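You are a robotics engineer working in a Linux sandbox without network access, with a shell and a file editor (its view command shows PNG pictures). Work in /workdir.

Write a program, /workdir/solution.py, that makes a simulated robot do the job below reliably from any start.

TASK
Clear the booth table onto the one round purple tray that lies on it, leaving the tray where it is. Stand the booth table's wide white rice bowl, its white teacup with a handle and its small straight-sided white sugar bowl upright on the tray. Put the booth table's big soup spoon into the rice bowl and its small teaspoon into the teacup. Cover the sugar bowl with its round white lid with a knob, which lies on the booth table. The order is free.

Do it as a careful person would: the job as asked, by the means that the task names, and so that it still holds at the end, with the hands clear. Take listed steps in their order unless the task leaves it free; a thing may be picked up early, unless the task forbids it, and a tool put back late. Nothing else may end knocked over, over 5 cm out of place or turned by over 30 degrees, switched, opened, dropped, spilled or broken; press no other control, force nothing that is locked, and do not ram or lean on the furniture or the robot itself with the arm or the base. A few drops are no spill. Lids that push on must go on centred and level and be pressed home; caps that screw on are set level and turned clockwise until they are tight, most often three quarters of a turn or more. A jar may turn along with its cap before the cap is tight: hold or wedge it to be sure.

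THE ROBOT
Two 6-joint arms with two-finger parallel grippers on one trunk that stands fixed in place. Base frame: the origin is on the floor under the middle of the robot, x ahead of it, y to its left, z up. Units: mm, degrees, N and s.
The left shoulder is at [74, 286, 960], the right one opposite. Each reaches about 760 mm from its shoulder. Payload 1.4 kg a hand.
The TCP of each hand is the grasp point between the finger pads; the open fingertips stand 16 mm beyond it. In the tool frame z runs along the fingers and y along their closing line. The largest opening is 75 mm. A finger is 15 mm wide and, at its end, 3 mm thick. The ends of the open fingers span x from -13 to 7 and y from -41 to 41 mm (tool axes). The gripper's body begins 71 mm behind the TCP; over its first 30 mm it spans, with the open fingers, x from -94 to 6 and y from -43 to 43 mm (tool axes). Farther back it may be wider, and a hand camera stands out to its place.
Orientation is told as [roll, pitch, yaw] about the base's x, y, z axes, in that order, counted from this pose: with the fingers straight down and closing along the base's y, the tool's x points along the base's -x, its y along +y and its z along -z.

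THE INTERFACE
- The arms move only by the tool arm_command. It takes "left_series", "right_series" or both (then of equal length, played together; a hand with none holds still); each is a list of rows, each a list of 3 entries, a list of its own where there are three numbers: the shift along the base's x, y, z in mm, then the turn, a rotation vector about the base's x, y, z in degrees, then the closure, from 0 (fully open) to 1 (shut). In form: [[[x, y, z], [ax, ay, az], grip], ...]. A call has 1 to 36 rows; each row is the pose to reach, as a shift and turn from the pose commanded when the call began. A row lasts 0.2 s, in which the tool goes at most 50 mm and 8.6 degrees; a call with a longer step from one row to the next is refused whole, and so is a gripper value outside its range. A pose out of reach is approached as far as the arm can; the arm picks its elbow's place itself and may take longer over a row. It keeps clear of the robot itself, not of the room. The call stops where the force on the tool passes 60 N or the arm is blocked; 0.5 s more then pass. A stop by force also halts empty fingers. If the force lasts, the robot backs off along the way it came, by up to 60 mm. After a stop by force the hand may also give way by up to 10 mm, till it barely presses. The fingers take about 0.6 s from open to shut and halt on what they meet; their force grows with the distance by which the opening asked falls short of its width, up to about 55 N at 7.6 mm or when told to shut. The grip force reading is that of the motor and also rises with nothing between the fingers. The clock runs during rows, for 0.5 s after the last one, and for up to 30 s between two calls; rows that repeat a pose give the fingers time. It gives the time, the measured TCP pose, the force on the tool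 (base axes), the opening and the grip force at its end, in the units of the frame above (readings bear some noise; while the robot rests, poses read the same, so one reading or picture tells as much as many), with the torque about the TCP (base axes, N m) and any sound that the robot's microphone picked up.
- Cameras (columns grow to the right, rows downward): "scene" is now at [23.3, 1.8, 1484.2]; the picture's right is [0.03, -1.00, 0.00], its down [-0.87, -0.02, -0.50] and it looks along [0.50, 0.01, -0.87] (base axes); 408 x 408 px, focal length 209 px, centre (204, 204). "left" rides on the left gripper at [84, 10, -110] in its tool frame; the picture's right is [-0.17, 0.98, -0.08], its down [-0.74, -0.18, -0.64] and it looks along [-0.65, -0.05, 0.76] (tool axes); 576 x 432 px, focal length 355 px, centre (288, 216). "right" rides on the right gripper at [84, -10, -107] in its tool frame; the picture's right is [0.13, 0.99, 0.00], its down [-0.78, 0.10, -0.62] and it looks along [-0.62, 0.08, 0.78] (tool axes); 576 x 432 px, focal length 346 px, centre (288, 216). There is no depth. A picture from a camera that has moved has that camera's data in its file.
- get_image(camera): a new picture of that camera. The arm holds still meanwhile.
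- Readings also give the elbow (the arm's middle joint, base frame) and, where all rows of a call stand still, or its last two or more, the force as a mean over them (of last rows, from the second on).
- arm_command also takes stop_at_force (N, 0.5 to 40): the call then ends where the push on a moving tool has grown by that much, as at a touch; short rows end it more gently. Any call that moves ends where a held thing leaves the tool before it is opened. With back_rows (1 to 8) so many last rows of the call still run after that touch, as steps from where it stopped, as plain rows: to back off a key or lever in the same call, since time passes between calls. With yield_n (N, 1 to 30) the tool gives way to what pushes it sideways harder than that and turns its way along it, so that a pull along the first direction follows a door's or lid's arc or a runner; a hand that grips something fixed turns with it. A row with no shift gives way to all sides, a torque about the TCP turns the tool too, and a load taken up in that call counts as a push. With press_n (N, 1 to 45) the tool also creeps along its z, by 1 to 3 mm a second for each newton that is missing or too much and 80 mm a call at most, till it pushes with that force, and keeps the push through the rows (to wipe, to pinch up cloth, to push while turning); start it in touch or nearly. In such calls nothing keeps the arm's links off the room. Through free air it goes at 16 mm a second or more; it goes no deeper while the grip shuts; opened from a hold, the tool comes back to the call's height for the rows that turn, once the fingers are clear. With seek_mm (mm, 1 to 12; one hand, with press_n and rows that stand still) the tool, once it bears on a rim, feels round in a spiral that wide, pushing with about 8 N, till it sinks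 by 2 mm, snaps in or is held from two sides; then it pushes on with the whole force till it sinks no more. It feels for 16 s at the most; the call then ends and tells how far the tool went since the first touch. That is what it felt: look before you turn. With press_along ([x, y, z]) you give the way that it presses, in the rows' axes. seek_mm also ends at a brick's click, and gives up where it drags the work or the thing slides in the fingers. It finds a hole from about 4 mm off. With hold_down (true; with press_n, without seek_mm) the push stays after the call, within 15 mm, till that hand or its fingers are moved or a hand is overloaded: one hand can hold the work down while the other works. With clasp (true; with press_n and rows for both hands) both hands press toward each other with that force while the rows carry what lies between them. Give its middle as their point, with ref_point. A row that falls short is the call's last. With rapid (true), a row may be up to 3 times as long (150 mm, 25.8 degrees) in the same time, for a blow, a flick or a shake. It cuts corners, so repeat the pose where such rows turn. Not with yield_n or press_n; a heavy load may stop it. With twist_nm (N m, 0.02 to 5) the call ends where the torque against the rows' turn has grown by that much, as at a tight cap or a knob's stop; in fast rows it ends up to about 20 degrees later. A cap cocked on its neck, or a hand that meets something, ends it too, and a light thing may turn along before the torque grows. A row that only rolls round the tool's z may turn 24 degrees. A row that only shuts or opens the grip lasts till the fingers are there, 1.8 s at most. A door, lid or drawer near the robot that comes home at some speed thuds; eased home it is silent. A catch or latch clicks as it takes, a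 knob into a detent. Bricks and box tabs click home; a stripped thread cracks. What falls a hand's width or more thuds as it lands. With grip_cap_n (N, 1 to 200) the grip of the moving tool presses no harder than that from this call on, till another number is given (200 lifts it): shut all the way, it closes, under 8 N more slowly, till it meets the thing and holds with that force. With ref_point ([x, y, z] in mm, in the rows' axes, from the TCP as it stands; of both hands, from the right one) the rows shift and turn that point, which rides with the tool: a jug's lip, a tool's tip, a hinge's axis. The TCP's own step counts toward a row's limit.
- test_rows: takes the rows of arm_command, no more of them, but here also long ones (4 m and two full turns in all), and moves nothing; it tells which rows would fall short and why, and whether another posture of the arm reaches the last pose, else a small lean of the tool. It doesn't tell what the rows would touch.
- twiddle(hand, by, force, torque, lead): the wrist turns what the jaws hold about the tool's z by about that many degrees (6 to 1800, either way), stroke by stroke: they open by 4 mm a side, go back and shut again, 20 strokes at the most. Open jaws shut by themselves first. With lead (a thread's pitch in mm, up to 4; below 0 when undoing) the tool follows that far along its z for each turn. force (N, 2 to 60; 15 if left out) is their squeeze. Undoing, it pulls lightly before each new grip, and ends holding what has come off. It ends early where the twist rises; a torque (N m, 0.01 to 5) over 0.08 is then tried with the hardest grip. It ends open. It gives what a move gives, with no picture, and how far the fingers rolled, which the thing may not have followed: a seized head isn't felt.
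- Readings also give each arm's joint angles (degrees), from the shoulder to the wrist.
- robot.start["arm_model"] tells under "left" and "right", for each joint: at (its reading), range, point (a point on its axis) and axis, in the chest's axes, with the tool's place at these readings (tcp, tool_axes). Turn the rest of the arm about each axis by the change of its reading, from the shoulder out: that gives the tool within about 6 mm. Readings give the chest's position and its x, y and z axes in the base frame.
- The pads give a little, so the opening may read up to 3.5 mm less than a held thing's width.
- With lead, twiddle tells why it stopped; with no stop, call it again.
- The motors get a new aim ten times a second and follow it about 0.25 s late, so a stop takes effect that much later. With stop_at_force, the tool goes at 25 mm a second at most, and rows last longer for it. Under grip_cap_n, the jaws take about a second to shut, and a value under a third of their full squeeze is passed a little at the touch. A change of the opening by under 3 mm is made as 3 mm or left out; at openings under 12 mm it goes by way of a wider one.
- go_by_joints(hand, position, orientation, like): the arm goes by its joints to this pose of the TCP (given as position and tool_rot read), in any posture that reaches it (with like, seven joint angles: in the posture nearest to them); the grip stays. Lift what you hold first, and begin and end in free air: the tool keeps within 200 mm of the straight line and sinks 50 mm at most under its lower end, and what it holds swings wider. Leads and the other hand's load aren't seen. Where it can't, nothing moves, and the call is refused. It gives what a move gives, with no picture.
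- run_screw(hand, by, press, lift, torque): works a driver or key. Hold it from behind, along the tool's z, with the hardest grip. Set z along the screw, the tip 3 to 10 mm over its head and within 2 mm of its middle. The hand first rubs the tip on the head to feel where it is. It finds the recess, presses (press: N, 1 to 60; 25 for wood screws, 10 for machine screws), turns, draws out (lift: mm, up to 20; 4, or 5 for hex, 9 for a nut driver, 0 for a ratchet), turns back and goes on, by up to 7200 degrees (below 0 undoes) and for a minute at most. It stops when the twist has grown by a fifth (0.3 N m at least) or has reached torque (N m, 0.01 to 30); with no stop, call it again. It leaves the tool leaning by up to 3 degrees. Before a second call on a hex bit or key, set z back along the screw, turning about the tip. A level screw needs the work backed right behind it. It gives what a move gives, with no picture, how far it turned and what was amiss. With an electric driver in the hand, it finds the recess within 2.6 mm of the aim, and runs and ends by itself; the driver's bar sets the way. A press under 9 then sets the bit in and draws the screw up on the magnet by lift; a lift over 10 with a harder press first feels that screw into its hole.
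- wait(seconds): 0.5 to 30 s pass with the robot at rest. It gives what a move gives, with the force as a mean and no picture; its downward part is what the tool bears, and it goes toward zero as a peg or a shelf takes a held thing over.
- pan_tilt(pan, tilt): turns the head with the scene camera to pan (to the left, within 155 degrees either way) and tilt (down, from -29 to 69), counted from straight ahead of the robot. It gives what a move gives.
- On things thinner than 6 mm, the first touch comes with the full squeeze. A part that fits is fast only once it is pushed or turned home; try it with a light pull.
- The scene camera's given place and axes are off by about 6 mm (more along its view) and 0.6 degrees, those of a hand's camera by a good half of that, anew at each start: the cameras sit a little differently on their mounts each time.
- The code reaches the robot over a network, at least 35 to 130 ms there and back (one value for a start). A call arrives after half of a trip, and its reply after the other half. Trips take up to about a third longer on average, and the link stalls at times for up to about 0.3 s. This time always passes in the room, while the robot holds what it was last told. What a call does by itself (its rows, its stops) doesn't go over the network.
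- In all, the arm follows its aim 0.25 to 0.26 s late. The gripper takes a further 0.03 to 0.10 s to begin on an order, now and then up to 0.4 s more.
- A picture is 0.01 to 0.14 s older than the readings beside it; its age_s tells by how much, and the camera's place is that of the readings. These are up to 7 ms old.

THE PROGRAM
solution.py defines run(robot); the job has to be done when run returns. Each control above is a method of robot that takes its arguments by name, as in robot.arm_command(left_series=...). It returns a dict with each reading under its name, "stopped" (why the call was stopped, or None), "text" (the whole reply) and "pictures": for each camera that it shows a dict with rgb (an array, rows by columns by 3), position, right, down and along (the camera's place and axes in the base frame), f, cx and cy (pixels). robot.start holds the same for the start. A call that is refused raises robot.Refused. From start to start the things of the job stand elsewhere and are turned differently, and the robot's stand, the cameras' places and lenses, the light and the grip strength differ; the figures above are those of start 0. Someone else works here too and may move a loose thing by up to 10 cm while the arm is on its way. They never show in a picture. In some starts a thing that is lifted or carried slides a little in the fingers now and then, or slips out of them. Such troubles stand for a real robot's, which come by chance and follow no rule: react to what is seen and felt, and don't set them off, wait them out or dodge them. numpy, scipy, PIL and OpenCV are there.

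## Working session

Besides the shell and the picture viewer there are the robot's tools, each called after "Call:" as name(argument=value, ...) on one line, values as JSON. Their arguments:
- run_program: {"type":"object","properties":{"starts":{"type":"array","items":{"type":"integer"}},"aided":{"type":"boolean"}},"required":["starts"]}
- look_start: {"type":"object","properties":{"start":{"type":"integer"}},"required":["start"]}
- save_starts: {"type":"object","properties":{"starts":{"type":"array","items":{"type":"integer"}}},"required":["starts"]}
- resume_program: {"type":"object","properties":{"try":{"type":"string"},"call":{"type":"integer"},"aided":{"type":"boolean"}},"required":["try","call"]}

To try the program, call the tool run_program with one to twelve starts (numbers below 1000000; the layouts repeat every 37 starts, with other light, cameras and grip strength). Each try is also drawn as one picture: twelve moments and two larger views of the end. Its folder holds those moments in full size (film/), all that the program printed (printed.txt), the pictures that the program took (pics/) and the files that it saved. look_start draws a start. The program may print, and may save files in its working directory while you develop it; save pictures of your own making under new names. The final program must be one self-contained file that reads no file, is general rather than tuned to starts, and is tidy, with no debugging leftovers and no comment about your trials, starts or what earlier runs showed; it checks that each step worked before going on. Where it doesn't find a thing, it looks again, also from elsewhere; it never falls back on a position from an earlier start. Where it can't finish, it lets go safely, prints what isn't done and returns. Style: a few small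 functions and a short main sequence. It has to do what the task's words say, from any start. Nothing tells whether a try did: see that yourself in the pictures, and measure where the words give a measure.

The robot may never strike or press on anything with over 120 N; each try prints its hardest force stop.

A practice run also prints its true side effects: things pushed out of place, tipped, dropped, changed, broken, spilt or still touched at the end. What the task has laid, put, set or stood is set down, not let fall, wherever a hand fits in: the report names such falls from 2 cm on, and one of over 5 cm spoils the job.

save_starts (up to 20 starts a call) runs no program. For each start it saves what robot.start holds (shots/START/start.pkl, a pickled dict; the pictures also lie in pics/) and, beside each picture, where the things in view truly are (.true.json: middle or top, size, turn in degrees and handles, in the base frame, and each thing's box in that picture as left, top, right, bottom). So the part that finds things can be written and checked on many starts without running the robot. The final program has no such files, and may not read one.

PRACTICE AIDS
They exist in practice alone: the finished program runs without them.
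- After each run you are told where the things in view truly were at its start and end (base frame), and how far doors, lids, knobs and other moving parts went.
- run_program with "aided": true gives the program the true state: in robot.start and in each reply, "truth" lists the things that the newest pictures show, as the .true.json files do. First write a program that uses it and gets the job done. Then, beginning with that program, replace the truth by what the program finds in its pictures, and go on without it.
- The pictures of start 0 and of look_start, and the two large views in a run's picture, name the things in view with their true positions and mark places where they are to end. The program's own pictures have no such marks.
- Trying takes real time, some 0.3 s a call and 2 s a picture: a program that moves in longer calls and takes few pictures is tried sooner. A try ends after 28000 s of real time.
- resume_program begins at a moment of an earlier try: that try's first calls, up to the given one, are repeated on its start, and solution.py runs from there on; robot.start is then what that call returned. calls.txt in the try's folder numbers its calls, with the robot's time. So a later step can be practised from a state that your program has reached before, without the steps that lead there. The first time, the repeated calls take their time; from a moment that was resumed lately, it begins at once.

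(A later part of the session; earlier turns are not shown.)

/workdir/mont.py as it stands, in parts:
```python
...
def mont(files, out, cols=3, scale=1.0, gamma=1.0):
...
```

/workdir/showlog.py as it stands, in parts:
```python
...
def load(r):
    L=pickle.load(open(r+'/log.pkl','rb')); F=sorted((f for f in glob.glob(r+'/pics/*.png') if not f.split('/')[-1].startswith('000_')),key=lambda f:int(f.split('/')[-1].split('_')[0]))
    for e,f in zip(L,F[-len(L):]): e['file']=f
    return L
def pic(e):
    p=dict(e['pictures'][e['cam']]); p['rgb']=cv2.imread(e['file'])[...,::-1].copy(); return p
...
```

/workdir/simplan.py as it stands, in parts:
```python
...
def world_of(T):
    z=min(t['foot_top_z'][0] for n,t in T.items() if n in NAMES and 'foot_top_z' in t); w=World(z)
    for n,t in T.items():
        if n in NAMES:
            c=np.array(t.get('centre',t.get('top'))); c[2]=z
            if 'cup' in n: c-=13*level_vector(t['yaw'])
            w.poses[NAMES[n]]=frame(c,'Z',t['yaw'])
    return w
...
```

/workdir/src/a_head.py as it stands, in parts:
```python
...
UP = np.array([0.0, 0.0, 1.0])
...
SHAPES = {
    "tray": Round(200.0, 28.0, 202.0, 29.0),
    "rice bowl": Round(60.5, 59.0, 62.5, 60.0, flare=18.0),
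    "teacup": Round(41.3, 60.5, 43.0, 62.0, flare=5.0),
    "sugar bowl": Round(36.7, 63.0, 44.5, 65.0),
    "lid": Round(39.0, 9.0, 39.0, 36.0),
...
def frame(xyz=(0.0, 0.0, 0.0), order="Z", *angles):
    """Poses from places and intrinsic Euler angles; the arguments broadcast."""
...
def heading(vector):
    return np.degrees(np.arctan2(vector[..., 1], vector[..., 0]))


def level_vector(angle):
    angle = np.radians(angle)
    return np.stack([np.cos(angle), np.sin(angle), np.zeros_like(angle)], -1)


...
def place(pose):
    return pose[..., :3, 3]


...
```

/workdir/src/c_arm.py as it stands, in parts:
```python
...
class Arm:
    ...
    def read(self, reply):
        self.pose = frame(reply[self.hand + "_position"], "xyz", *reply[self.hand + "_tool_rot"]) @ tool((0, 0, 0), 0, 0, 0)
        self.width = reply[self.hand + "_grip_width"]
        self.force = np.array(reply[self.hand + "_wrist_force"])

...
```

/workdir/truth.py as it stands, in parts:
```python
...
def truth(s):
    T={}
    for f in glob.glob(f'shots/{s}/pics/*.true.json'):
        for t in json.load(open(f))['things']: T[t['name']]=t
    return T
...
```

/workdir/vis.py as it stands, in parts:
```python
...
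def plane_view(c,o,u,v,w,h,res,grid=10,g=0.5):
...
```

```bash
cd /workdir && cat src/c_arm.py src/dev.py e3.py e4.py
```

```text
# ---------------------------------------------------------------- moving

class Arm:
    """One arm, with the pose it is told to take (aim) and the one it reads (pose)."""

    def __init__(self, robot, hand):
        self.robot, self.hand, self.opening = robot, hand, MAX_OPENING
        self.read(robot.start)
        self.aim = self.pose

    def read(self, reply):
        self.pose = frame(reply[self.hand + "_position"], "xyz", *reply[self.hand + "_tool_rot"]) @ tool((0, 0, 0), 0, 0, 0)
        self.width = reply[self.hand + "_grip_width"]
        self.force = np.array(reply[self.hand + "_wrist_force"])

    def send(self, poses, **options):
        """One call with a row for each pose; a stop ends the step."""
        rows = [[(place(pose) - place(self.aim)).tolist(), turn_between(self.aim, pose).tolist(),
                 1 - self.opening / MAX_OPENING] for pose in poses]
        reply = self.robot.arm_command(**{self.hand + "_series": rows}, **options)
        self.read(reply)
        self.aim = poses[-1]
        if reply["stopped"] or norm(place(self.aim) - place(self.pose)) > 45:
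            self.aim = self.pose
            raise Failed("the %s arm was held up (%s)" % (self.hand, reply["stopped"] or "it fell short"))

    def follow(self, path, pace=1.0):
        """Moves the aim along the poses, gently at both ends."""
        path = np.concatenate([self.aim[None], path])
        shifts, turns = np.diff(place(path), axis=0), turn_between(path[:-1], path[1:])
        length = np.r_[0, np.cumsum(np.maximum(norm(shifts) / 46, norm(turns) / 8.2) / pace + 1e-9)]
        count = int(np.ceil(length[-1])) + (2 if length[-1] > 0.3 else 0)
        speed = np.minimum(np.minimum(np.arange(count), np.arange(count)[::-1]) + 1, 3)
        marks = np.interp(np.cumsum(speed) / speed.sum() * length[-1], length, np.arange(len(path)))
        legs = np.minimum(marks.astype(int), len(shifts) - 1)
        poses = [stepped(path[k], part * shifts[k], part * turns[k]) for k, part in zip(legs, marks - legs)]
        for first in range(0, count, 36):
            self.send(poses[first:first + 36])

    def correct(self, target, pace=0.5):
        """Moves the aim by what the reading lacks of the target."""
        aim = stepped(self.aim, place(target) - place(self.pose), turn_between(self.pose, target))
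        self.follow(aim[None], pace)

    def settle(self, target, tolerance=2.0, tries=4):
        for _ in range(tries):
            if norm(place(target) - place(self.pose)) < tolerance and norm(turn_between(self.pose, target)) < 2:
                break
            self.correct(target)

    def nudge(self, shift, pace=0.4):
        self.follow(shifted(self.aim, shift)[None], pace)

    def travel(self, world, target, load=None, skip=(), pace=1.0):
        balls = hand_balls(self.width) if load is None else np.vstack([hand_balls(self.width), load])
        self.follow(plan_path(world, self.hand, self.aim, target, balls, skip), pace)

    def grip(self, opening, force=200):
        self.opening = opening
        self.send([self.aim] * 2, grip_cap_n=force)

    def touch_down(self, target, beyond, step=4.0):
        """Sinks toward the target and at most so far beyond it; tells whether the hand came to bear on something."""
        lag = 0.0
        for _ in range(40):
            height = self.pose[2, 3]
            if height < target[2, 3] - beyond:
                return False
            aside = np.clip(0.6 * (place(target) - place(self.pose)), -2, 2) * (1, 1, 0) * (lag < 2)
            self.nudge(aside - step * UP)
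            sunk = height - self.pose[2, 3]
            lag = lag + step - sunk if sunk < 0.55 * step else 0.0
            if lag > 5.0:
                return True
        return False


def park(arm, world, facing):
    """Lifts the arm out of the head camera's view."""
    way = facing + (70 if arm.hand == "left" else -70)
    arm.travel(world, tool(SHOULDERS[arm.hand] + 370 * level_vector(way) + 120 * UP, way, 0, 30))


# ---------------------------------------------------------------- dev helpers
import pickle, os, time, traceback
np.set_printoptions(precision=1, suppress=True, linewidth=200)
NAMES={'used rice bowl':'rice bowl','used teacup':'teacup','sugar bowl':'sugar bowl','sugar bowl lid':'lid','used soup spoon':'soup spoon','teaspoon':'teaspoon','tray':'tray','serving tray':'tray'}
class Spy:
    def __init__(s,robot):
        s.r=robot; s.start=robot.start; s.Refused=robot.Refused; s.T={}; s.log=[]; s.last=robot.start; s.tag=''; s.n=0; s.trace=open('trace.txt','w'); s.note(robot.start)
    def note(s,d):
        for t in d.get('truth',[]) or []:
            if t['name'] in NAMES: s.T[NAMES[t['name']]]=t
    def __getattr__(s,k):
        def f(**kw):
            d=getattr(s.r,k)(**kw); s.note(d); s.n+=1
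            if k=='get_image':
                c=kw['camera']; p=dict(d['pictures'][c]); p.pop('rgb')
                s.log.append({**{a:b for a,b in s.last.items() if a not in('pictures','text')},'pictures':{c:p},'cam':c,'tag':s.tag,'T':dict(s.T),'n':s.n})
                print(s.n,'image',c,s.tag,file=s.trace)
            elif 'left_position' in d:
                s.last=d
                for h in ('left','right'):
                    if h+'_series' in kw:
                        extra=[l for l in d['text'].split('\n') if not l.startswith(('left_','right_','time','chest','head','left joints','right joints'))]
                        print(s.n,d['time'],h[0],len(kw[h+'_series']),np.array(kw[h+'_series'][-1][0]),d[h+'_position'],d[h+'_tool_rot'],'F',d[h+'_wrist_force'],'w',d[h+'_grip_width'],d[h+'_grip_force'],extra or '',file=s.trace)
                        if d['stopped'] or any('sound' in l or 'hear' in l for l in extra): print('  !!',s.n,extra)
            s.trace.flush()
            return d
        return f
    def show(s,n):
        t=s.T.get(n); return t and (t.get('centre'),t['yaw'],t.get('tilt'),t.get('foot_top_z'))
    def save(s): pickle.dump(s.log,open('log.pkl','wb'))
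def true_pose(name,t,z):
    c=np.array(t.get('centre',t.get('top'))); c[2]=t['foot_top_z'][0] if 'foot_top_z' in t else z
    if name=='teacup': c-=13*level_vector(t['yaw'])
    return frame(c,'Z',t['yaw'])
def true_world(spy):
    z=min(t['foot_top_z'][0] for t in spy.T.values() if 'foot_top_z' in t); w=World(z)
    for n,t in spy.T.items(): w.poses[n]=true_pose(n,t,z)
    L=w.poses['lid']@frame((0,0,0),'Z',-85)
    x,y=combinations(range(-800,0,50),range(0,560,50)); P=carried(L,np.c_[x,y,0*x]); w.bare=P[P[:,0]>270]
    return w
def run(robot):
    spy=Spy(robot)
    try: main(spy)
    finally: spy.save()
def main(robot):
    arms={h:Arm(robot,h) for h in SHOULDERS}
    facing=robot.start['head pan, tilt'][0]
    for a in arms.values(): park(a,World(990),facing)
    robot.get_image(camera='scene')
    w=true_world(robot)
    todo=list(DISHES)+list(HOMES)
    while todo:
        d=[n for n in todo if n in DISHES]
        m=plan_dish(w,d) if d else plan_move(w,todo[0],*seats_in(todo[0],w.poses[HOMES[todo[0]]]))
        if not np.isfinite(m.cost): todo.remove(m.name); continue
        a=arms[m.hand]; g=w.poses[m.name]@m.hold; e=m.goal@m.hold
        print(m.name,m.hand,round(m.cost,1),m.final,tool_angles(g),tool_angles(e),'goal',place(m.goal),'call',robot.n)
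        def snap(t): robot.tag=m.name+' '+t; robot.get_image(camera=m.hand); print('   ',t,robot.show(m.name),a.width)
        a.opening=36
        a.travel(w,shifted(g@frame((0,0,-60)),40*UP)); snap('look')
        a.travel(w,shifted(g,40*UP),skip=(m.name,)); a.settle(shifted(g,30*UP))
        if m.name in SPOONS: a.correct(shifted(g,8*UP)); a.touch_down(g,12); a.nudge(5*UP)
        else: a.settle(g)
        a.grip(0); snap('shut')
        a.nudge(45*UP); snap('lifted')
        B=thing_balls(m.name); load=np.c_[carried(np.linalg.inv(m.hold),B[:,:3]),B[:,3]]
        up=70 if m.name in SPOONS and m.final else 45
        a.travel(w,shifted(e,up*UP),load,(m.name,),0.6); a.settle(shifted(e,(up-10)*UP)); snap('over')
        a.correct(shifted(e,20*UP)); a.correct(shifted(e,8*UP))
        print('    touch',a.touch_down(e,4 if m.name in SPOONS else 12),place(a.pose)-place(e))
        snap('down')
        a.grip(a.width+16); snap('open')
        a.nudge(-40*a.pose[:3,2] if m.name in SPOONS else 45*UP)
        a.travel(w,shifted(e@frame((0,0,-60)),50*UP),skip=(m.name,)); snap('after')
        w.poses[m.name]=true_pose(m.name,robot.T[m.name],0) if m.name not in SPOONS or not m.final else m.goal
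        if m.final: todo.remove(m.name)
        park(a,w,facing)
def plan_look(world, hand, focus, point, like=None):
    yaw, side, lean = combinations(range(0, 360, 15), range(-40, 41, 10), range(-30, 41, 10))
    poses = tool(point, yaw, side, lean) @ frame(-focus[1])
    sight = poses[:, :3, :3] @ (focus[1] - focus[0]) / norm(focus[1] - focus[0])
    cost = 0.3 * strain(hand, poses) + crowding(clearance(world, poses, hand_balls(MAX_OPENING)), 15.0, 40.0) + 4 * (1 + sight[:, 2])
    line = carried(poses, np.linspace(*focus, 12))
    cost += crowding(norm(np.maximum(np.abs(line - PLATE_MIDDLE) - PLATE_HALF, 0)).min(1), 10.0, 60.0)
    if like is not None:
        cost += (norm(turn_between(like, poses)) / 90) ** 2
    return cost.min(), poses[cost.argmin()]
def run(robot):
    spy=Spy(robot)
    try: main(spy)
    finally: spy.save()
def main(robot):
    rng=np.random.default_rng(int(robot.start['pictures']['scene']['f']*10))
    arms={h:Arm(robot,h) for h in SHOULDERS}; J=[]
    for h,a in arms.items():
        c=robot.start['pictures'][h]; ray=c['along']-0.23*c['down']
        a.focus=carried(np.linalg.inv(a.pose),np.array([c['position'],c['position']+290*ray/norm(ray)]))
    facing=robot.start['head pan, tilt'][0]
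    for a in arms.values(): park(a,World(990),facing)
    robot.pan_tilt(pan=facing,tilt=60)
    robot.get_image(camera='scene')
    for name in DISHES+tuple(HOMES):
        w=true_world(robot)
        if name not in w.poses: continue
        C={h:pair_costs(w,h,name,w.poses[name][None])[0] for h in arms}
        C={h:0.3*c+rng.random(len(c)) for h,c in C.items()}
        h=min(C,key=lambda h:(C[h].min(),norm(SHOULDERS[h]-place(w.poses[name])))); a=arms[h]; good=np.isfinite(C[h].min())
        g=w.poses[name]@holds_of(name)[0][C[h].argmin()]
        c,look=plan_look(w,h,a.focus,place(w.poses[name])+(60 if name in DISHES else 10)*UP+rng.normal(0,10,3)*(1,1,0),g if good else None)
        try:
            a.opening=75; a.travel(w,look); robot.tag=name+' far'; robot.get_image(camera=h)
            if good:
                a.opening=36; a.travel(w,shifted(g,(20 if name in SPOONS else 35)*UP)); robot.tag=name+' near'; robot.get_image(camera=h)
                a.nudge(40*UP)
            park(a,w,facing)
        except Failed as e: print(name,e)
```

```bash
cd /workdir && cat simplan.py truth.py mont.py showlog.py vis.py; ls runs runs/008_start1 runs/008_start1/pics
```

```text
import sys,time,json
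exec(open('src/a_head.py').read()+open('src/b_plan.py').read())
from truth import truth
NAMES={'used rice bowl':'rice bowl','used teacup':'teacup','sugar bowl':'sugar bowl','sugar bowl lid':'lid','used soup spoon':'soup spoon','teaspoon':'teaspoon','tray':'tray','serving tray':'tray'}
def world_of(T):
    z=min(t['foot_top_z'][0] for n,t in T.items() if n in NAMES and 'foot_top_z' in t); w=World(z)
    for n,t in T.items():
        if n in NAMES:
            c=np.array(t.get('centre',t.get('top'))); c[2]=z
            if 'cup' in n: c-=13*level_vector(t['yaw'])
            w.poses[NAMES[n]]=frame(c,'Z',t['yaw'])
    return w
def bare(w):
    L=w.poses['lid']@frame((0,0,0),'Z',-85)
    x,y=combinations(range(-800,0,50),range(0,560,50)); P=carried(L,np.c_[x,y,0*x]); w.bare=P[P[:,0]>270]
def desc(h,T): 
    a=tool_angles(T); o=place(T)-SHOULDERS[h]
    return 'r%d yaw%d side%d lean%d el%d'%(norm(o[:2]),wrap(a[0]-heading(o)),a[1],a[2],joints_of(h,T)[2])
def sim(w,verbose=True):
    todo=list(DISHES)+list(HOMES); worst=0; relays=0
    for it in range(14):
        if not todo: break
        d=[n for n in todo if n in DISHES]
        m=plan_dish(w,d) if d else plan_move(w,todo[0],*seats_in(todo[0],w.poses[HOMES[todo[0]]]))
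        if verbose or m.cost>5: print('   %-10s %-5s %5.1f %s | %s | %s | %d'%(m.name,m.hand,m.cost,'' if m.final else 'RELAY',desc(m.hand,w.poses[m.name]@m.hold),desc(m.hand,m.goal@m.hold),apart(m.goal,w.poses['tray'])))
        worst=max(worst,m.cost)
        if not np.isfinite(m.cost): break
        w.poses[m.name]=m.goal
        if m.final: todo.remove(m.name)
        else: relays+=1
    return worst,relays,todo
if __name__=='__main__':
    T=tool([400,100,800],30,10,20); print(np.abs(pose_of('left',joints_of('left',T))-T).max(),tool_angles(T))
    for s in eval(sys.argv[1]):
        T={}
        for k in (s,s+37,s+74): T.update(truth(k))
        if s==15: T['sugar bowl lid']={'centre':[259,-746,769],'yaw':-2}
        if s==19: T['teaspoon']={'centre':[560,200,769],'yaw':-2}
        w=world_of(T); bare(w); t=time.time()
        try: print(s,sim(w,len(sys.argv)>2),'%.1fs'%(time.time()-t))
        except Failed as e: print(s,e)
import json,glob
def truth(s):
    T={}
    for f in glob.glob(f'shots/{s}/pics/*.true.json'):
        for t in json.load(open(f))['things']: T[t['name']]=t
    return T
if __name__=='__main__':
    import os
    S=sorted(int(s) for s in os.listdir('shots'))
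    A={s:truth(s) for s in S}
    names=sorted({n for T in A.values() for n in T})
    for n in names:
        print(n)
        for s in S:
            t=A[s].get(n)
            if t: print('  ',s,[int(x) for x in t.get('centre',t.get('top'))],[int(x) for x in t['size']],int(t['yaw']),t.get('tilt'),t.get('foot_top_z',''))
import sys, cv2, numpy as np
def mont(files, out, cols=3, scale=1.0, gamma=1.0):
    ims=[]
    for f in files:
        im=cv2.imread(f) if isinstance(f,str) else f
        im=cv2.resize(im,None,fx=scale,fy=scale,interpolation=cv2.INTER_CUBIC)
        if gamma!=1: im=(255*(im/255.)**gamma).astype(np.uint8)
        if isinstance(f,str): cv2.putText(im,f[-28:],(3,12),0,0.4,(0,255,255),1)
        ims.append(im)
    h=max(i.shape[0] for i in ims); w=max(i.shape[1] for i in ims)
    rows=(len(ims)+cols-1)//cols
    M=np.zeros((rows*h,cols*w,3),np.uint8)
    for k,i in enumerate(ims): M[k//cols*h:k//cols*h+i.shape[0],k%cols*w:k%cols*w+i.shape[1]]=i
    cv2.imwrite(out,M)
if __name__=='__main__':
    mont(sys.argv[5:],sys.argv[1],int(sys.argv[2]),float(sys.argv[3]),float(sys.argv[4]))
import sys,pickle,cv2,glob,re
from mont import mont
def load(r):
    L=pickle.load(open(r+'/log.pkl','rb')); F=sorted((f for f in glob.glob(r+'/pics/*.png') if not f.split('/')[-1].startswith('000_')),key=lambda f:int(f.split('/')[-1].split('_')[0]))
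    for e,f in zip(L,F[-len(L):]): e['file']=f
    return L
def pic(e):
    p=dict(e['pictures'][e['cam']]); p['rgb']=cv2.imread(e['file'])[...,::-1].copy(); return p
if __name__=='__main__':
    ims=[]
    for r in sys.argv[1].split(','):
        for i,e in enumerate(load('runs/'+r)):
            if re.search(sys.argv[2],f"#{e['n']} {e['cam']} {e['tag']}"):
                im=cv2.imread(e['file']); 
                if e['cam']!='scene': im=im[::-1,::-1].copy()
                cv2.putText(im,f"{r[9:]} #{e['n']} {e['tag']}",(3,16),0,0.6,(0,255,255),1); ims.append(im)
    mont(ims[:20],'v/a.png',int(sys.argv[3]),float(sys.argv[4]),0.65); print(len(ims))
import numpy as np, cv2, pickle
from kin import *
def axes(c): return np.c_[c['right'],c['down'],c['along']]
def proj(c,P):
    q=(np.asarray(P,float)-c['position'])@axes(c)
    return q[...,:2]/np.maximum(q[...,2:],1e-3)*c['f']+[c['cx'],c['cy']]
def plane_view(c,o,u,v,w,h,res,grid=10,g=0.5):
    U,V=np.meshgrid(np.arange(-w,w,res),np.arange(-h,h,res))
    uv=proj(c,np.array(o)+U[...,None]*u+V[...,None]*v).astype(np.float32)-0.5
    im=cv2.remap(c['rgb'][...,::-1].copy(),uv[...,0],uv[...,1],cv2.INTER_CUBIC)
    im=(255*np.clip(im/np.percentile(im,99.5),0,1)**g).astype(np.uint8)
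    if grid:
        for a in range(-int(w//grid)*grid,int(w)+1,grid):
            for b in range(-int(h//grid)*grid,int(h)+1,grid):
                cv2.circle(im,(int((a+w)/res),int((b+h)/res)),2 if a%50==0 and b%50==0 else 1,(0,0,255) if a==0 or b==0 else (0,255,255),-1)
    return im
def load(r): return pickle.load(open(r+'/log.pkl','rb'))
def pic(e): return e['pictures'][e['cam']]
def true_circles(T):
    T={t['name']:t for t in T} if isinstance(T,list) else T
    o={}
    for n,k,r,dz in (('used rice bowl','bowl',60.5,-1),('used teacup','cup',41.2,-1),('sugar bowl','sugar',33.3,-1),('sugar bowl lid','lid',39,-27),('serving tray','tray',200,-1)):
        if n in T:
            t=T[n]; c=np.array(t['centre']); c[2]=t['foot_top_z'][1]+dz
            if k=='cup': c-=13*rot('z',t['yaw'])[:,0]
            o[k]=(c,r)
    if 'tray' in T: o['tray']=(np.array(T['tray']['top'])+[0,0,24],200)
    return o
def circle(c,r,n=UP,k=90):
    a=np.linspace(0,2*np.pi,k,endpoint=False); u=np.cross([0,1,0],n); u/=np.linalg.norm(u); v=np.cross(n,u)
    return c+r*(np.cos(a)[:,None]*u+np.sin(a)[:,None]*v)
def bright(C,g=0.6): return (255*(C['rgb'][...,::-1]/255.)**g).astype(np.uint8).copy()
def dots(im,uv,col=(0,255,0)):
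    for u,v in uv:
        if 0<=u<im.shape[1] and 0<=v<im.shape[0]: cv2.circle(im,(int(u),int(v)),1,col,-1)
runs:
002_start1
004_start0
005_start0
006_start0
007_start0
007_start5
008_start1
008_start10
008_start13
008_start15
008_start2
008_start20
008_start26
008_start3
008_start4
008_start6
008_start7
008_start9

runs/008_start1:
calls.txt
film
film.png
log.pkl
pics
printed.txt
solution.py
trace.txt

runs/008_start1/pics:
000_left.json
000_left.png
000_right.json
000_right.png
000_scene.json
000_scene.png
005_scene.json
005_scene.png
008_left.json
008_left.png
010_left.json
010_left.png
016_right.json
016_right.png
018_right.json
018_right.png
024_right.json
024_right.png
026_right.json
026_right.png
031_right.json
031_right.png
034_right.json
034_right.png
039_left.json
039_left.png
043_left.json
043_left.png
046_left.json
046_left.png
```

```bash
cd /workdir && python3 showlog.py 008_start1,008_start2,008_start3,008_start4,008_start6,008_start7,008_start9,008_start10,008_start13,008_start15,008_start20,008_start26 scene 4 1.1; grep -n "" runs/008_start26/trace.txt | sed -n 28,45p; cat runs/008_start26/printed.txt
```

```text
12
28:29 61.4 r 26 [ 444.5  672.4 -152.8] [539.4, -386.4, 982.0] [13.2, -4.0, -63.7] F [8.5, -1.7, 2.6] w 74.9 0.0 ['right hand out of reach, approached as far as the arm can: row 16 (row 16: joint 4 at its end (1 is at the shoulder); short by 11.0 mm and 1.0 degrees)']
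29:30 67.8 r 29 [ 67.1 195.8 -71.8] [600.8, -188.6, 902.2] [-11.2, 29.5, 113.8] F [2.1, 1.4, 1.2] w 74.9 0.1 
30:31 image right soup spoon far
31:32 74.7 r 31 [-608.2 -474.2  169.8] [-5.0, -660.6, 1073.4] [0.2, -29.0, -99.5] F [-0.4, -5.7, 4.9] w 74.9 0.0 
teaspoon the right arm was held up (it fell short)
```

View /workdir/v/a.png

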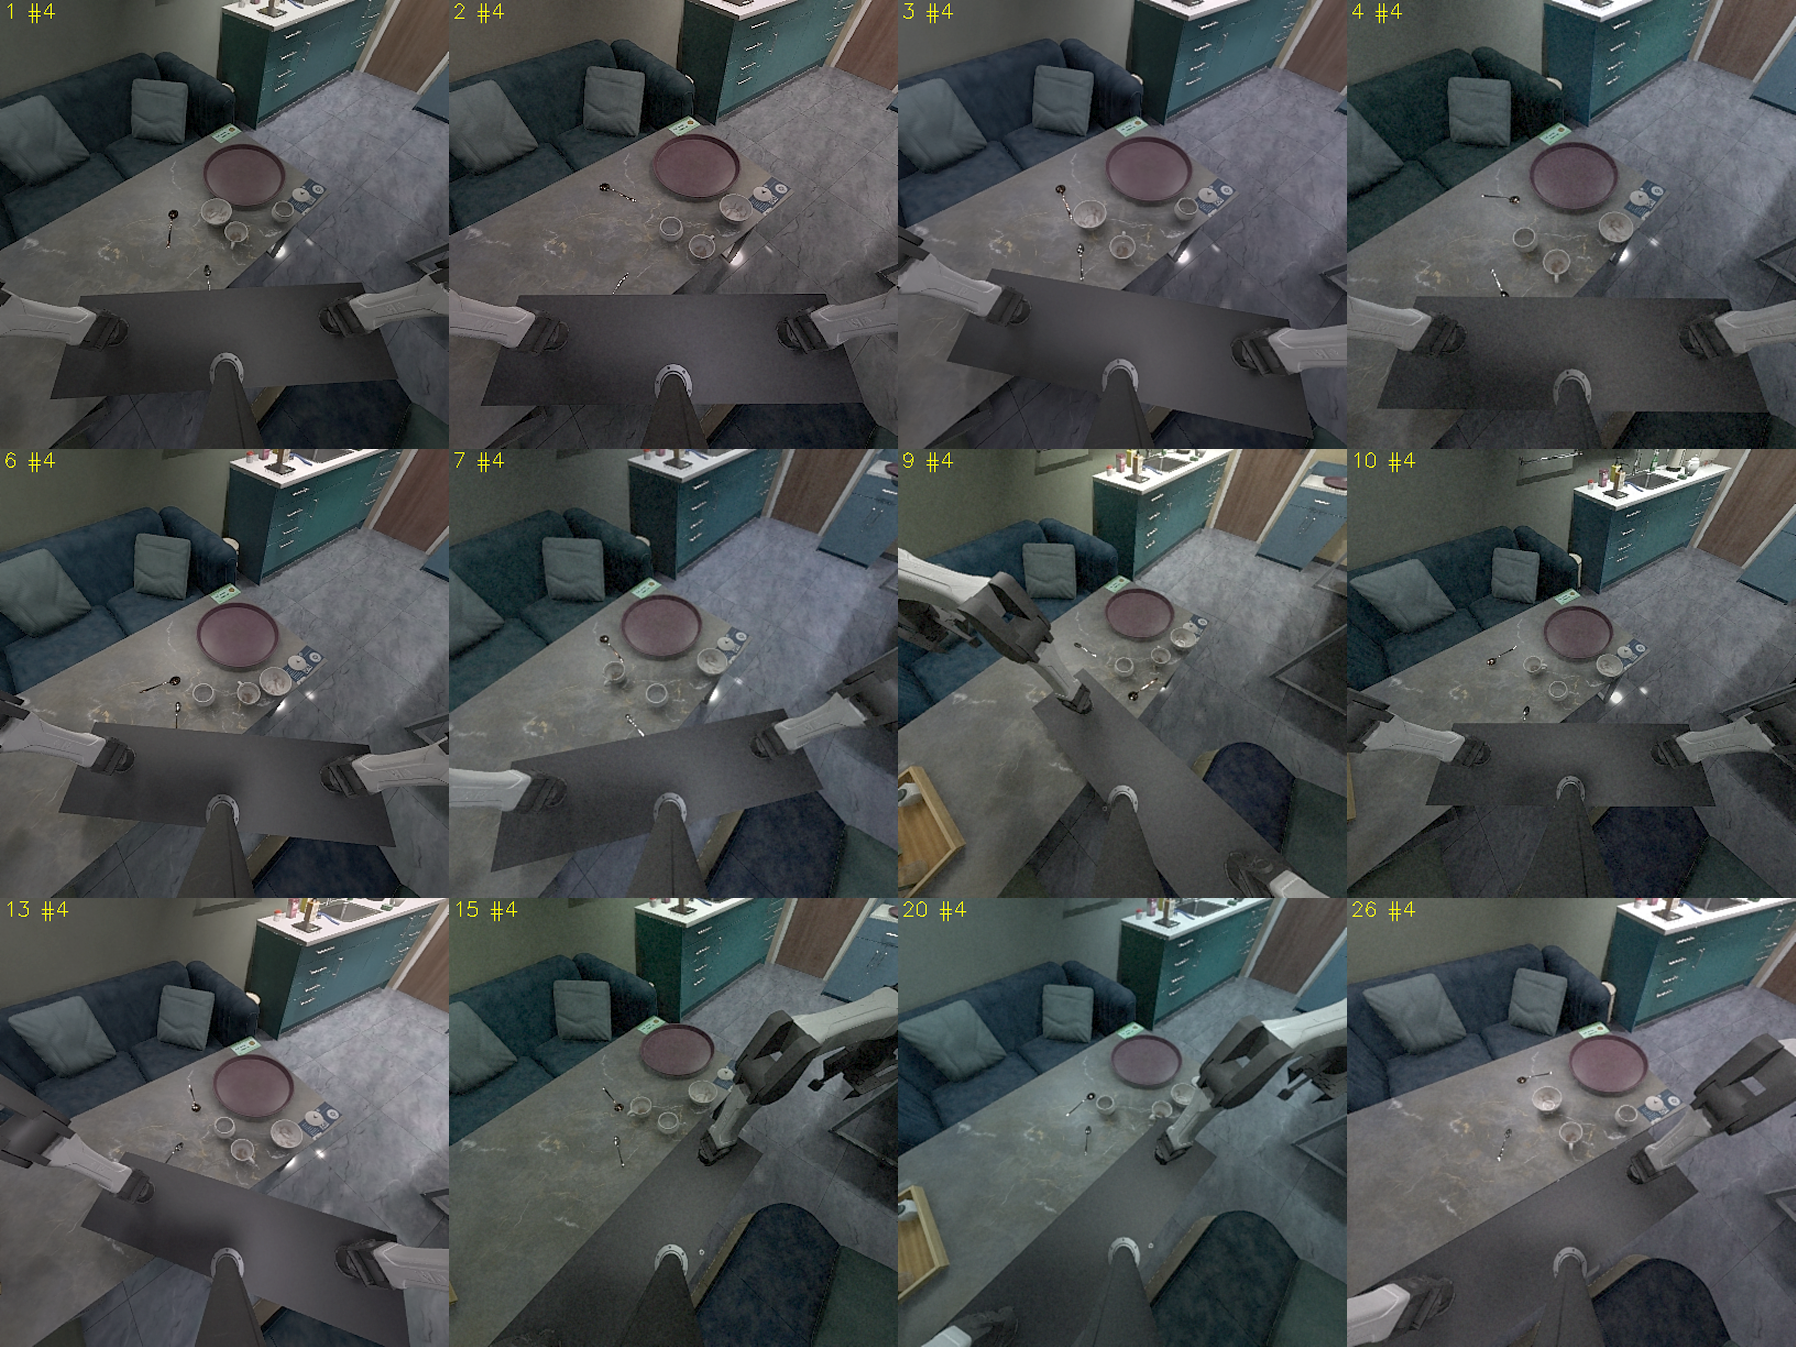

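```bash
cd /workdir && cut -c1-330 runs/008_start26/trace.txt | sed -n 20,30p; grep -c "out of reach" runs/008*/trace.txt; grep -h -o "joint [0-9] at its end[^]]*" runs/008*/trace.txt | cut -c1-200; python3 showlog.py 008_start1,008_start2 "far|near" 5 0.65
```

```text
21 44.3 r 5 [ 0.  0. 40.] [274.8, -477.9, 882.9] [0.5, -9.2, 16.0] F [0.3, 0.8, -2.2] w 36.0 0.1 
22 48.4 r 17 [-279.  -185.5  193.7] [0.2, -664.2, 1079.5] [0.2, -30.3, -99.2] F [0.5, -0.5, 0.2] w 36.0 0.1 
23 51.4 r 12 [ 302.8   94.3 -158.9] [303.3, -570.2, 924.2] [-10.1, 9.2, -32.1] F [-1.5, 0.8, 0.9] w 74.9 0.0 
24 image right lid far
25 53.1 r 5 [-29.7 -38.9 -94.4] [271.1, -607.5, 824.5] [-0.2, -4.2, -44.5] F [0.9, 0.1, 0.2] w 36.0 0.1 
26 image right lid near
27 54.8 r 5 [ 0.  0. 40.] [270.1, -606.8, 860.8] [-0.2, -3.9, -44.6] F [0.2, -0.4, -1.9] w 36.0 0.0 
28 57.4 r 10 [-273.1  -55.4  213.3] [-1.3, -666.8, 1077.3] [0.1, -29.4, -99.1] F [2.0, 2.0, -4.5] w 36.0 0.0 
29 61.4 r 26 [ 444.5  672.4 -152.8] [539.4, -386.4, 982.0] [13.2, -4.0, -63.7] F [8.5, -1.7, 2.6] w 74.9 0.0 ['right hand out of reach, approached as far as the arm can: row 16 (row 16: joint 4 at its end (1 is at the shoulder); short by 11.0 mm and 1.0 degrees)']
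30 67.8 r 29 [ 67.1 195.8 -71.8] [600.8, -188.6, 902.2] [-11.2, 29.5, 113.8] F [2.1, 1.4, 1.2] w 74.9 0.1 
31 image right soup spoon far
runs/008_start1/trace.txt:0
runs/008_start10/trace.txt:0
runs/008_start13/trace.txt:0
runs/008_start15/trace.txt:0
runs/008_start2/trace.txt:0
runs/008_start20/trace.txt:0
runs/008_start26/trace.txt:1
runs/008_start3/trace.txt:0
runs/008_start4/trace.txt:0
runs/008_start6/trace.txt:0
runs/008_start7/trace.txt:0
runs/008_start9/trace.txt:0
joint 4 at its end (1 is at the shoulder); short by 11.0 mm and 1.0 degrees)'
23
```

View /workdir/v/a.png

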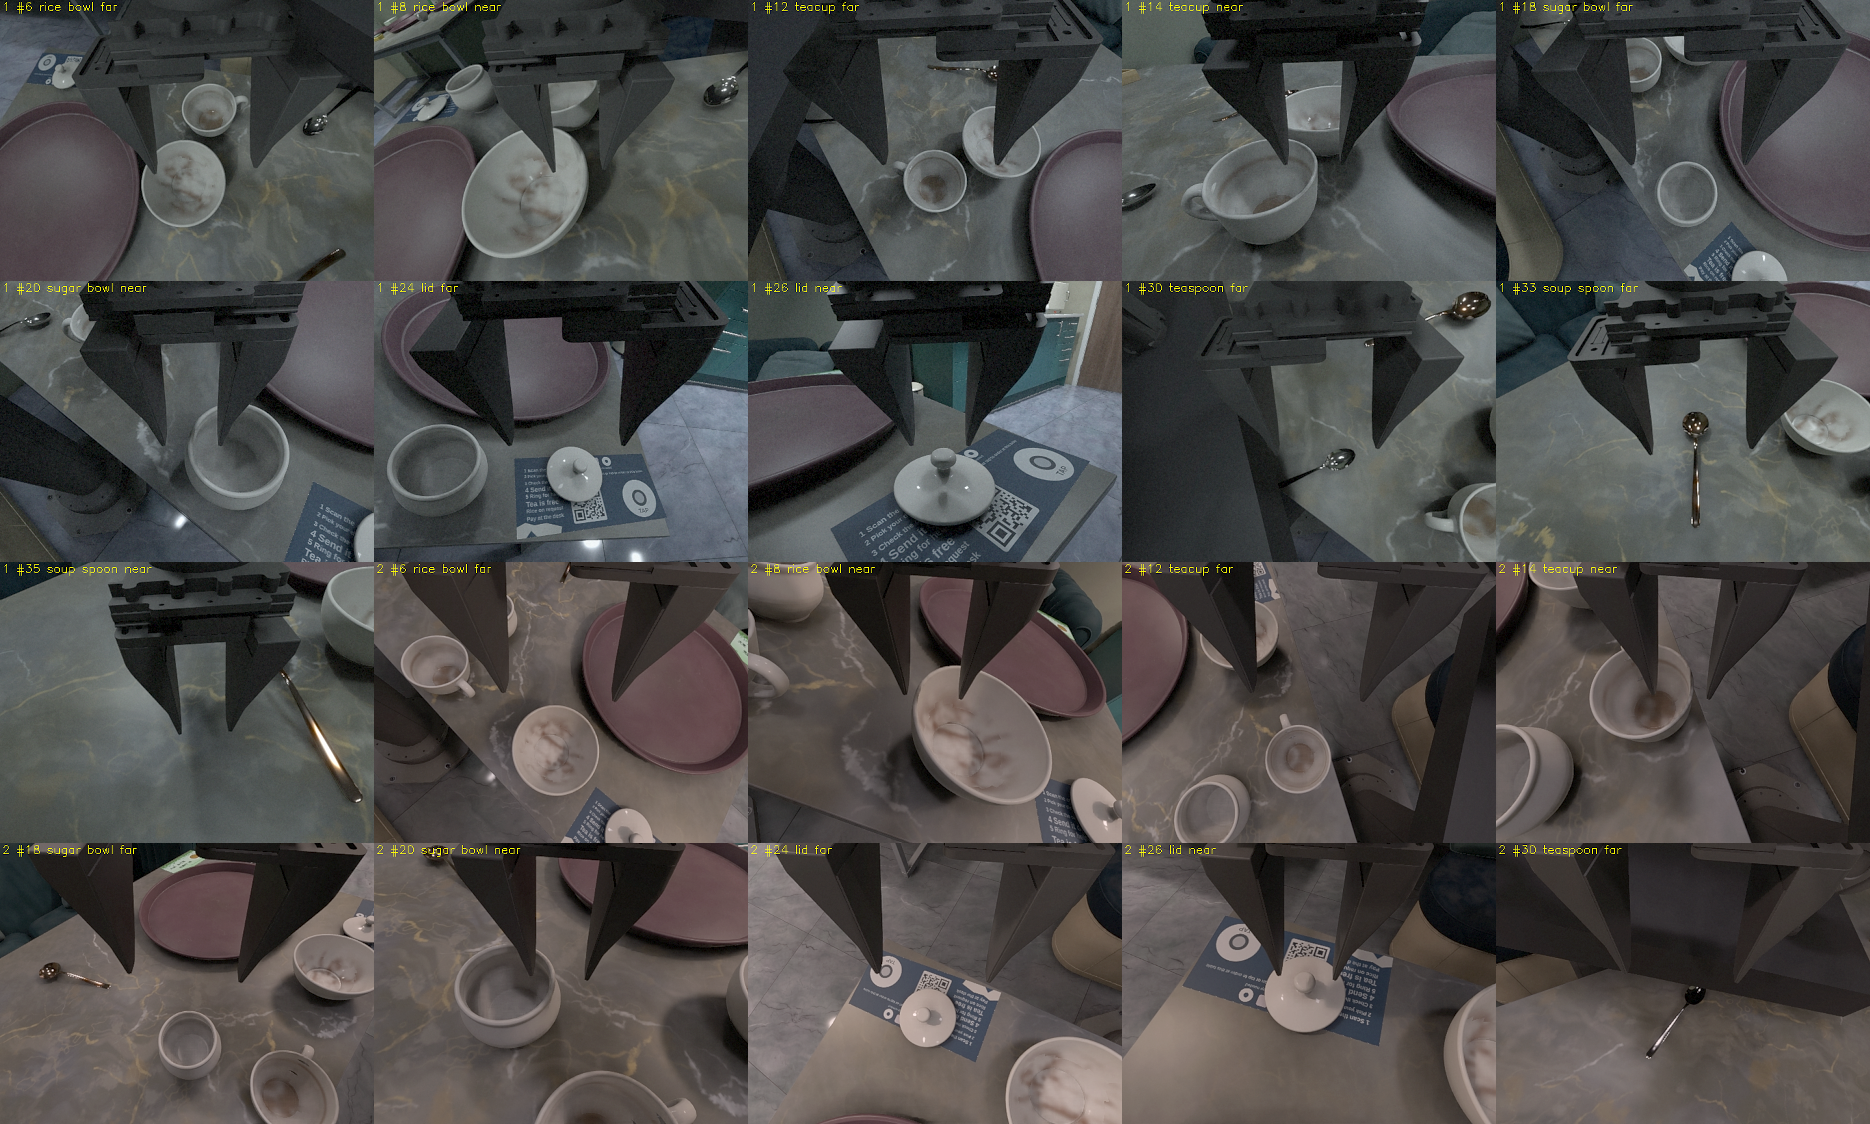

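```bash
cd /workdir && python3 showlog.py 008_start3,008_start4,008_start6,008_start7,008_start9,008_start10,008_start13,008_start15,008_start20,008_start26 "spoon" 5 0.65; cat > q.py <<'E'
from simplan import *
for s in range(27):
    T={}
    for k in (s,s+37,s+74): T.update(truth(k))
    w=world_of(T)
    if 'lid' not in w.poses: continue
    L=frame(place(w.poses['tray']),'Z',heading(w.poses['lid'][:3,0])-85)
    print(s,' '.join('%s %s'%(n[:6],np.round(place(np.linalg.inv(L)@w.poses[n])[:2]).astype(int)) for n in SHAPES if n in w.poses and n!='tray'), np.round(place(w.poses['teaspoon'])[:2]) if 'teaspoon' in w.poses else '')
E
python3 q.py
```

```text
32
0 rice b [ -80 -279] teacup [-240 -321] sugar  [-277 -144] lid [  82 -315] teaspo [-519 -144] soup s [-368  105] [264. 190.]
1 rice b [-270  -80] teacup [-285 -202] sugar  [ -78 -275] lid [  79 -275] teaspo [-489 -253] soup s [-438   23] [204.  51.]
2 rice b [ -97 -290] teacup [-313 -308] sugar  [-335 -178] lid [  75 -313] teaspo [-614 -205] soup s [-363  120] [198. 188.]
3 rice b [-372  -41] teacup [-378 -225] sugar  [ -81 -273] lid [  68 -284] teaspo [-506 -147] soup s [-393  107] [260. 193.]
4 rice b [-138 -308] teacup [-376 -231] sugar  [-381  -84] lid [  70 -298] teaspo [-549 -121] soup s [-301  155] [224. 247.]
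5 rice b [ -78 -280] teacup [-245 -297] sugar  [-288  -13] lid [  59 -295] teaspo [-440 -169] soup s [-493   12] [262. 151.]
6 rice b [ -96 -303] teacup [-212 -267] sugar  [-338 -148] lid [  73 -302] teaspo [-470 -140] soup s [-436   23] [223. 200.]
7 rice b [ -73 -322] teacup [-346  -30] sugar  [-325 -228] lid [  80 -316] teaspo [-460 -240] soup s [-252   93] [214.  74.]
8 rice b [ -72 -310] teacup [-299 -103] sugar  [-202 -281] lid [ 101 -298] teaspo [-445 -226] soup s [-338  118] [214. 147.]
9 rice b [ -74 -296] teacup [-235 -258] sugar  [-374 -148] lid [  59 -293] teaspo [-381   85] soup s [-396 -271] [263. 569.]
10 rice b [ -75 -290] teacup [-340  -36] sugar  [-337 -219] lid [  78 -277] teaspo [-529 -214] soup s [-410  151] [192. 201.]
11 rice b [ -49 -286] teacup [-206 -304] sugar  [-346  -84] lid [  70 -291] teaspo [-461 -122] soup s [-432  136] [305. 203.]
12 rice b [ -85 -323] teacup [-353 -236] sugar  [-227 -266] lid [  66 -309] teaspo [-462 -186] soup s [-387  109] [302.  92.]
13 rice b [-107 -300] teacup [-290 -239] sugar  [-275 -116] lid [  74 -318] teaspo [-512  -67] soup s [-277  118] [223. 314.]
14 rice b [-329 -104] teacup [-200 -264] sugar  [ -56 -281] lid [ 101 -300] teaspo [-346 -257] soup s [-389  106] [309.  34.]
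16 rice b [ -52 -314] teacup [-323 -170] sugar  [-202 -283] lid [ 102 -308] teaspo [-466 -212] soup s [-322   21] [257. 170.]
17 rice b [-341  -56] teacup [ -66 -282] sugar  [-356 -287] lid [  68 -297] teaspo [-365 -180] soup s [-339   95] [306.  59.]
18 rice b [-332  -80] teacup [-201 -286] sugar  [ -61 -292] lid [ 103 -304] teaspo [-544 -112] soup s [-400   88] [234. 339.]
19 rice b [ -78 -306] teacup [-326 -112] sugar  [-205 -285] lid [  67 -292] soup s [-499 -117] 
20 rice b [-108 -309] teacup [-248 -282] sugar  [-392  -70] lid [  50 -313] teaspo [-562 -120] soup s [-453   44] [ 347. -168.]
21 rice b [-101 -320] teacup [-314 -307] sugar  [-325 -181] lid [  74 -308] teaspo [-448 -125] soup s [-238  115] [343. 152.]
22 rice b [ -91 -288] teacup [-280 -266] sugar  [-387  -72] lid [  87 -290] teaspo [-555 -117] soup s [-439  107] [247. 212.]
23 rice b [-321 -100] teacup [-315 -274] sugar  [ -80 -303] lid [  73 -304] teaspo [-475 -210] soup s [-363   28] [282. 104.]
24 rice b [-124 -308] teacup [-363 -299] sugar  [-328 -121] lid [  60 -290] teaspo [-456  -65] soup s [-319   85] [404. 155.]
25 rice b [-115 -262] teacup [-343 -120] sugar  [-347 -235] lid [  56 -314] teaspo [-439 -132] soup s [-415  -14] [391. 146.]
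26 rice b [-385  -52] teacup [-392 -240] sugar  [-160 -301] lid [   9 -313] teaspo [-627 -112] soup s [-351  126] [419.  39.]
```

View /workdir/v/a.png

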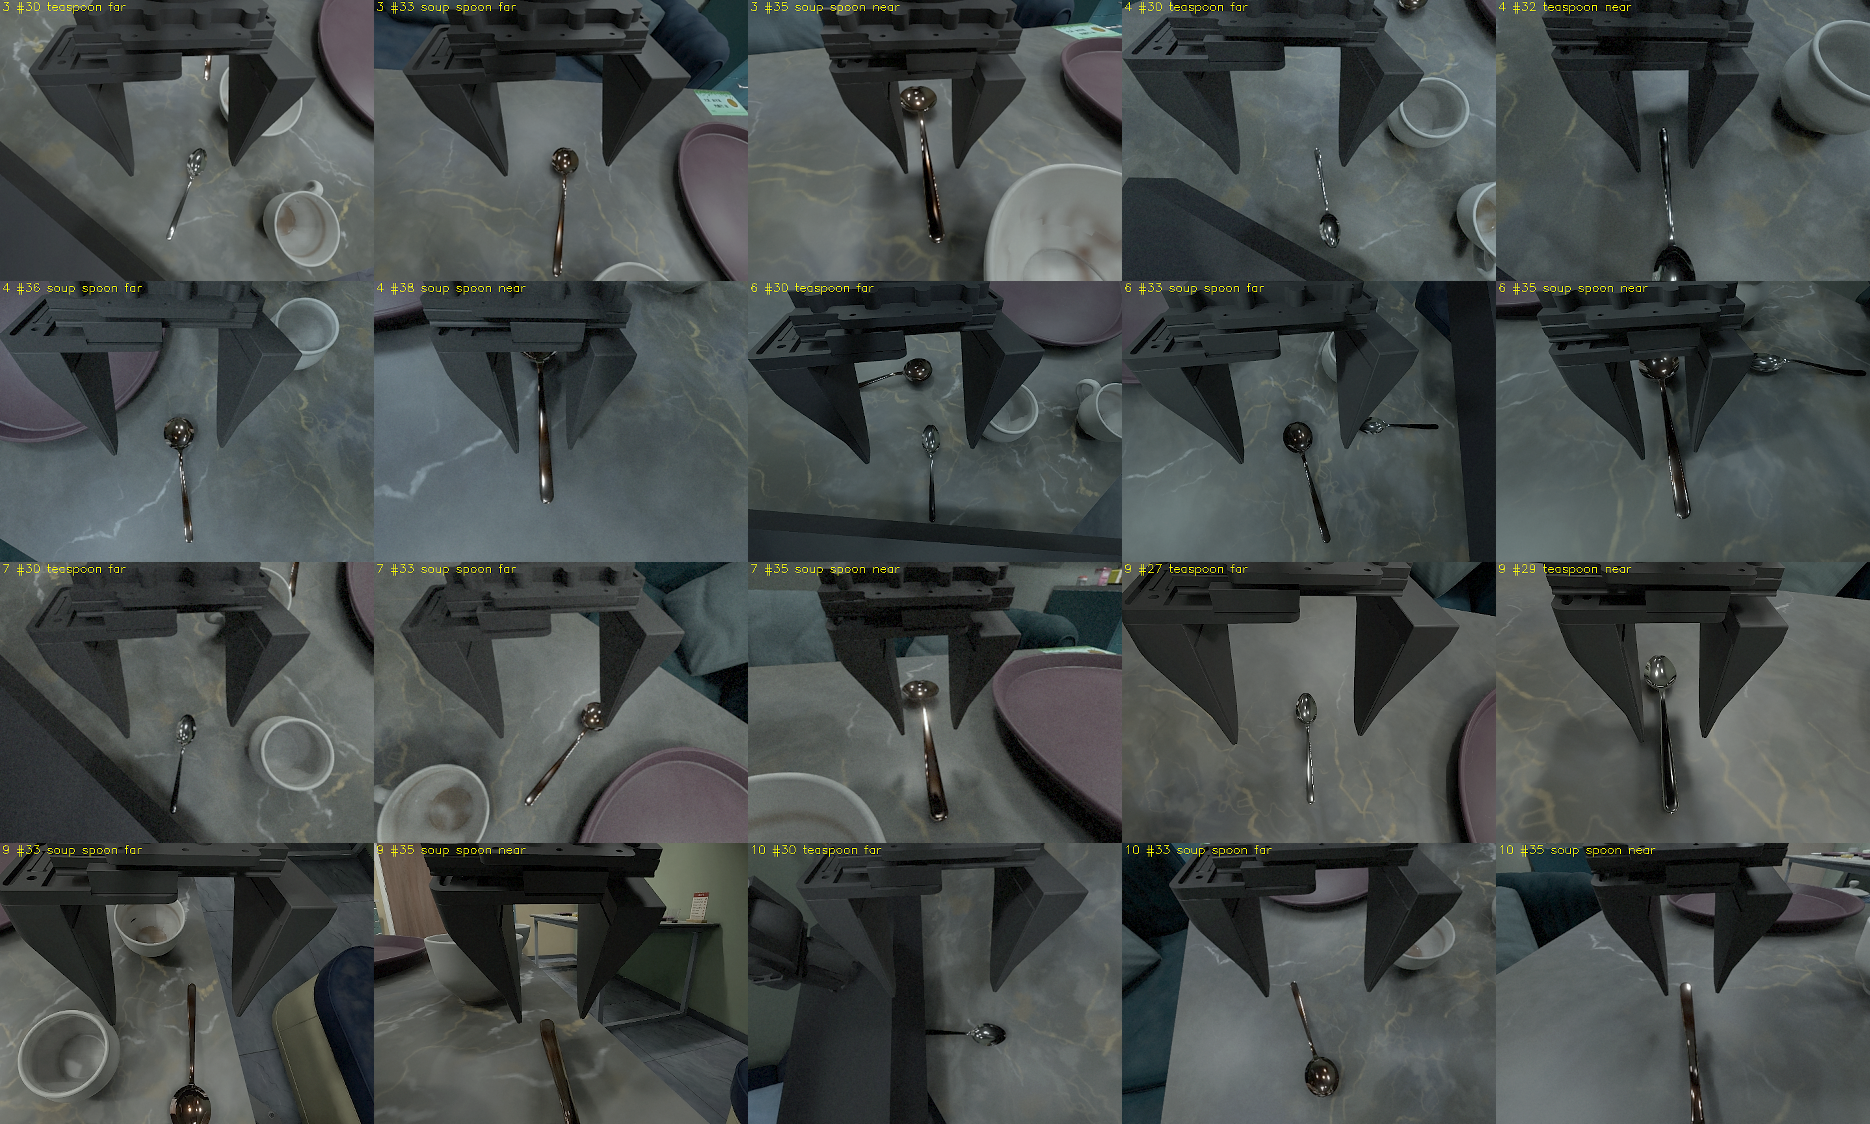

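```bash
cd /workdir && cat > q.py <<'E'
exec(open('src/a_head.py').read())
from showlog import *
from vis import plane_view
ims=[]
for r,tag,dz in (('9','teaspoon far',8),('6','teaspoon far',8),('4','teaspoon near',8),('9','teaspoon near',10),('6','soup spoon far',10),('10','soup spoon far',10),('9','soup spoon far',10),('3','soup spoon near',12)):
    e=[e for e in load('runs/008_start'+r) if e['tag']==tag][0]; t=e['T'][tag.rsplit(' ',1)[0]]
    c=np.array(t['centre']); c[2]=t['foot_top_z'][0]+dz; u=level_vector(t['yaw'])
    ims.append(plane_view(pic(e),c,u,np.cross(u,UP),110,35,0.25))
mont(ims,'v/a.png',2)
E
python3 q.py
```

```text
(no output)
```

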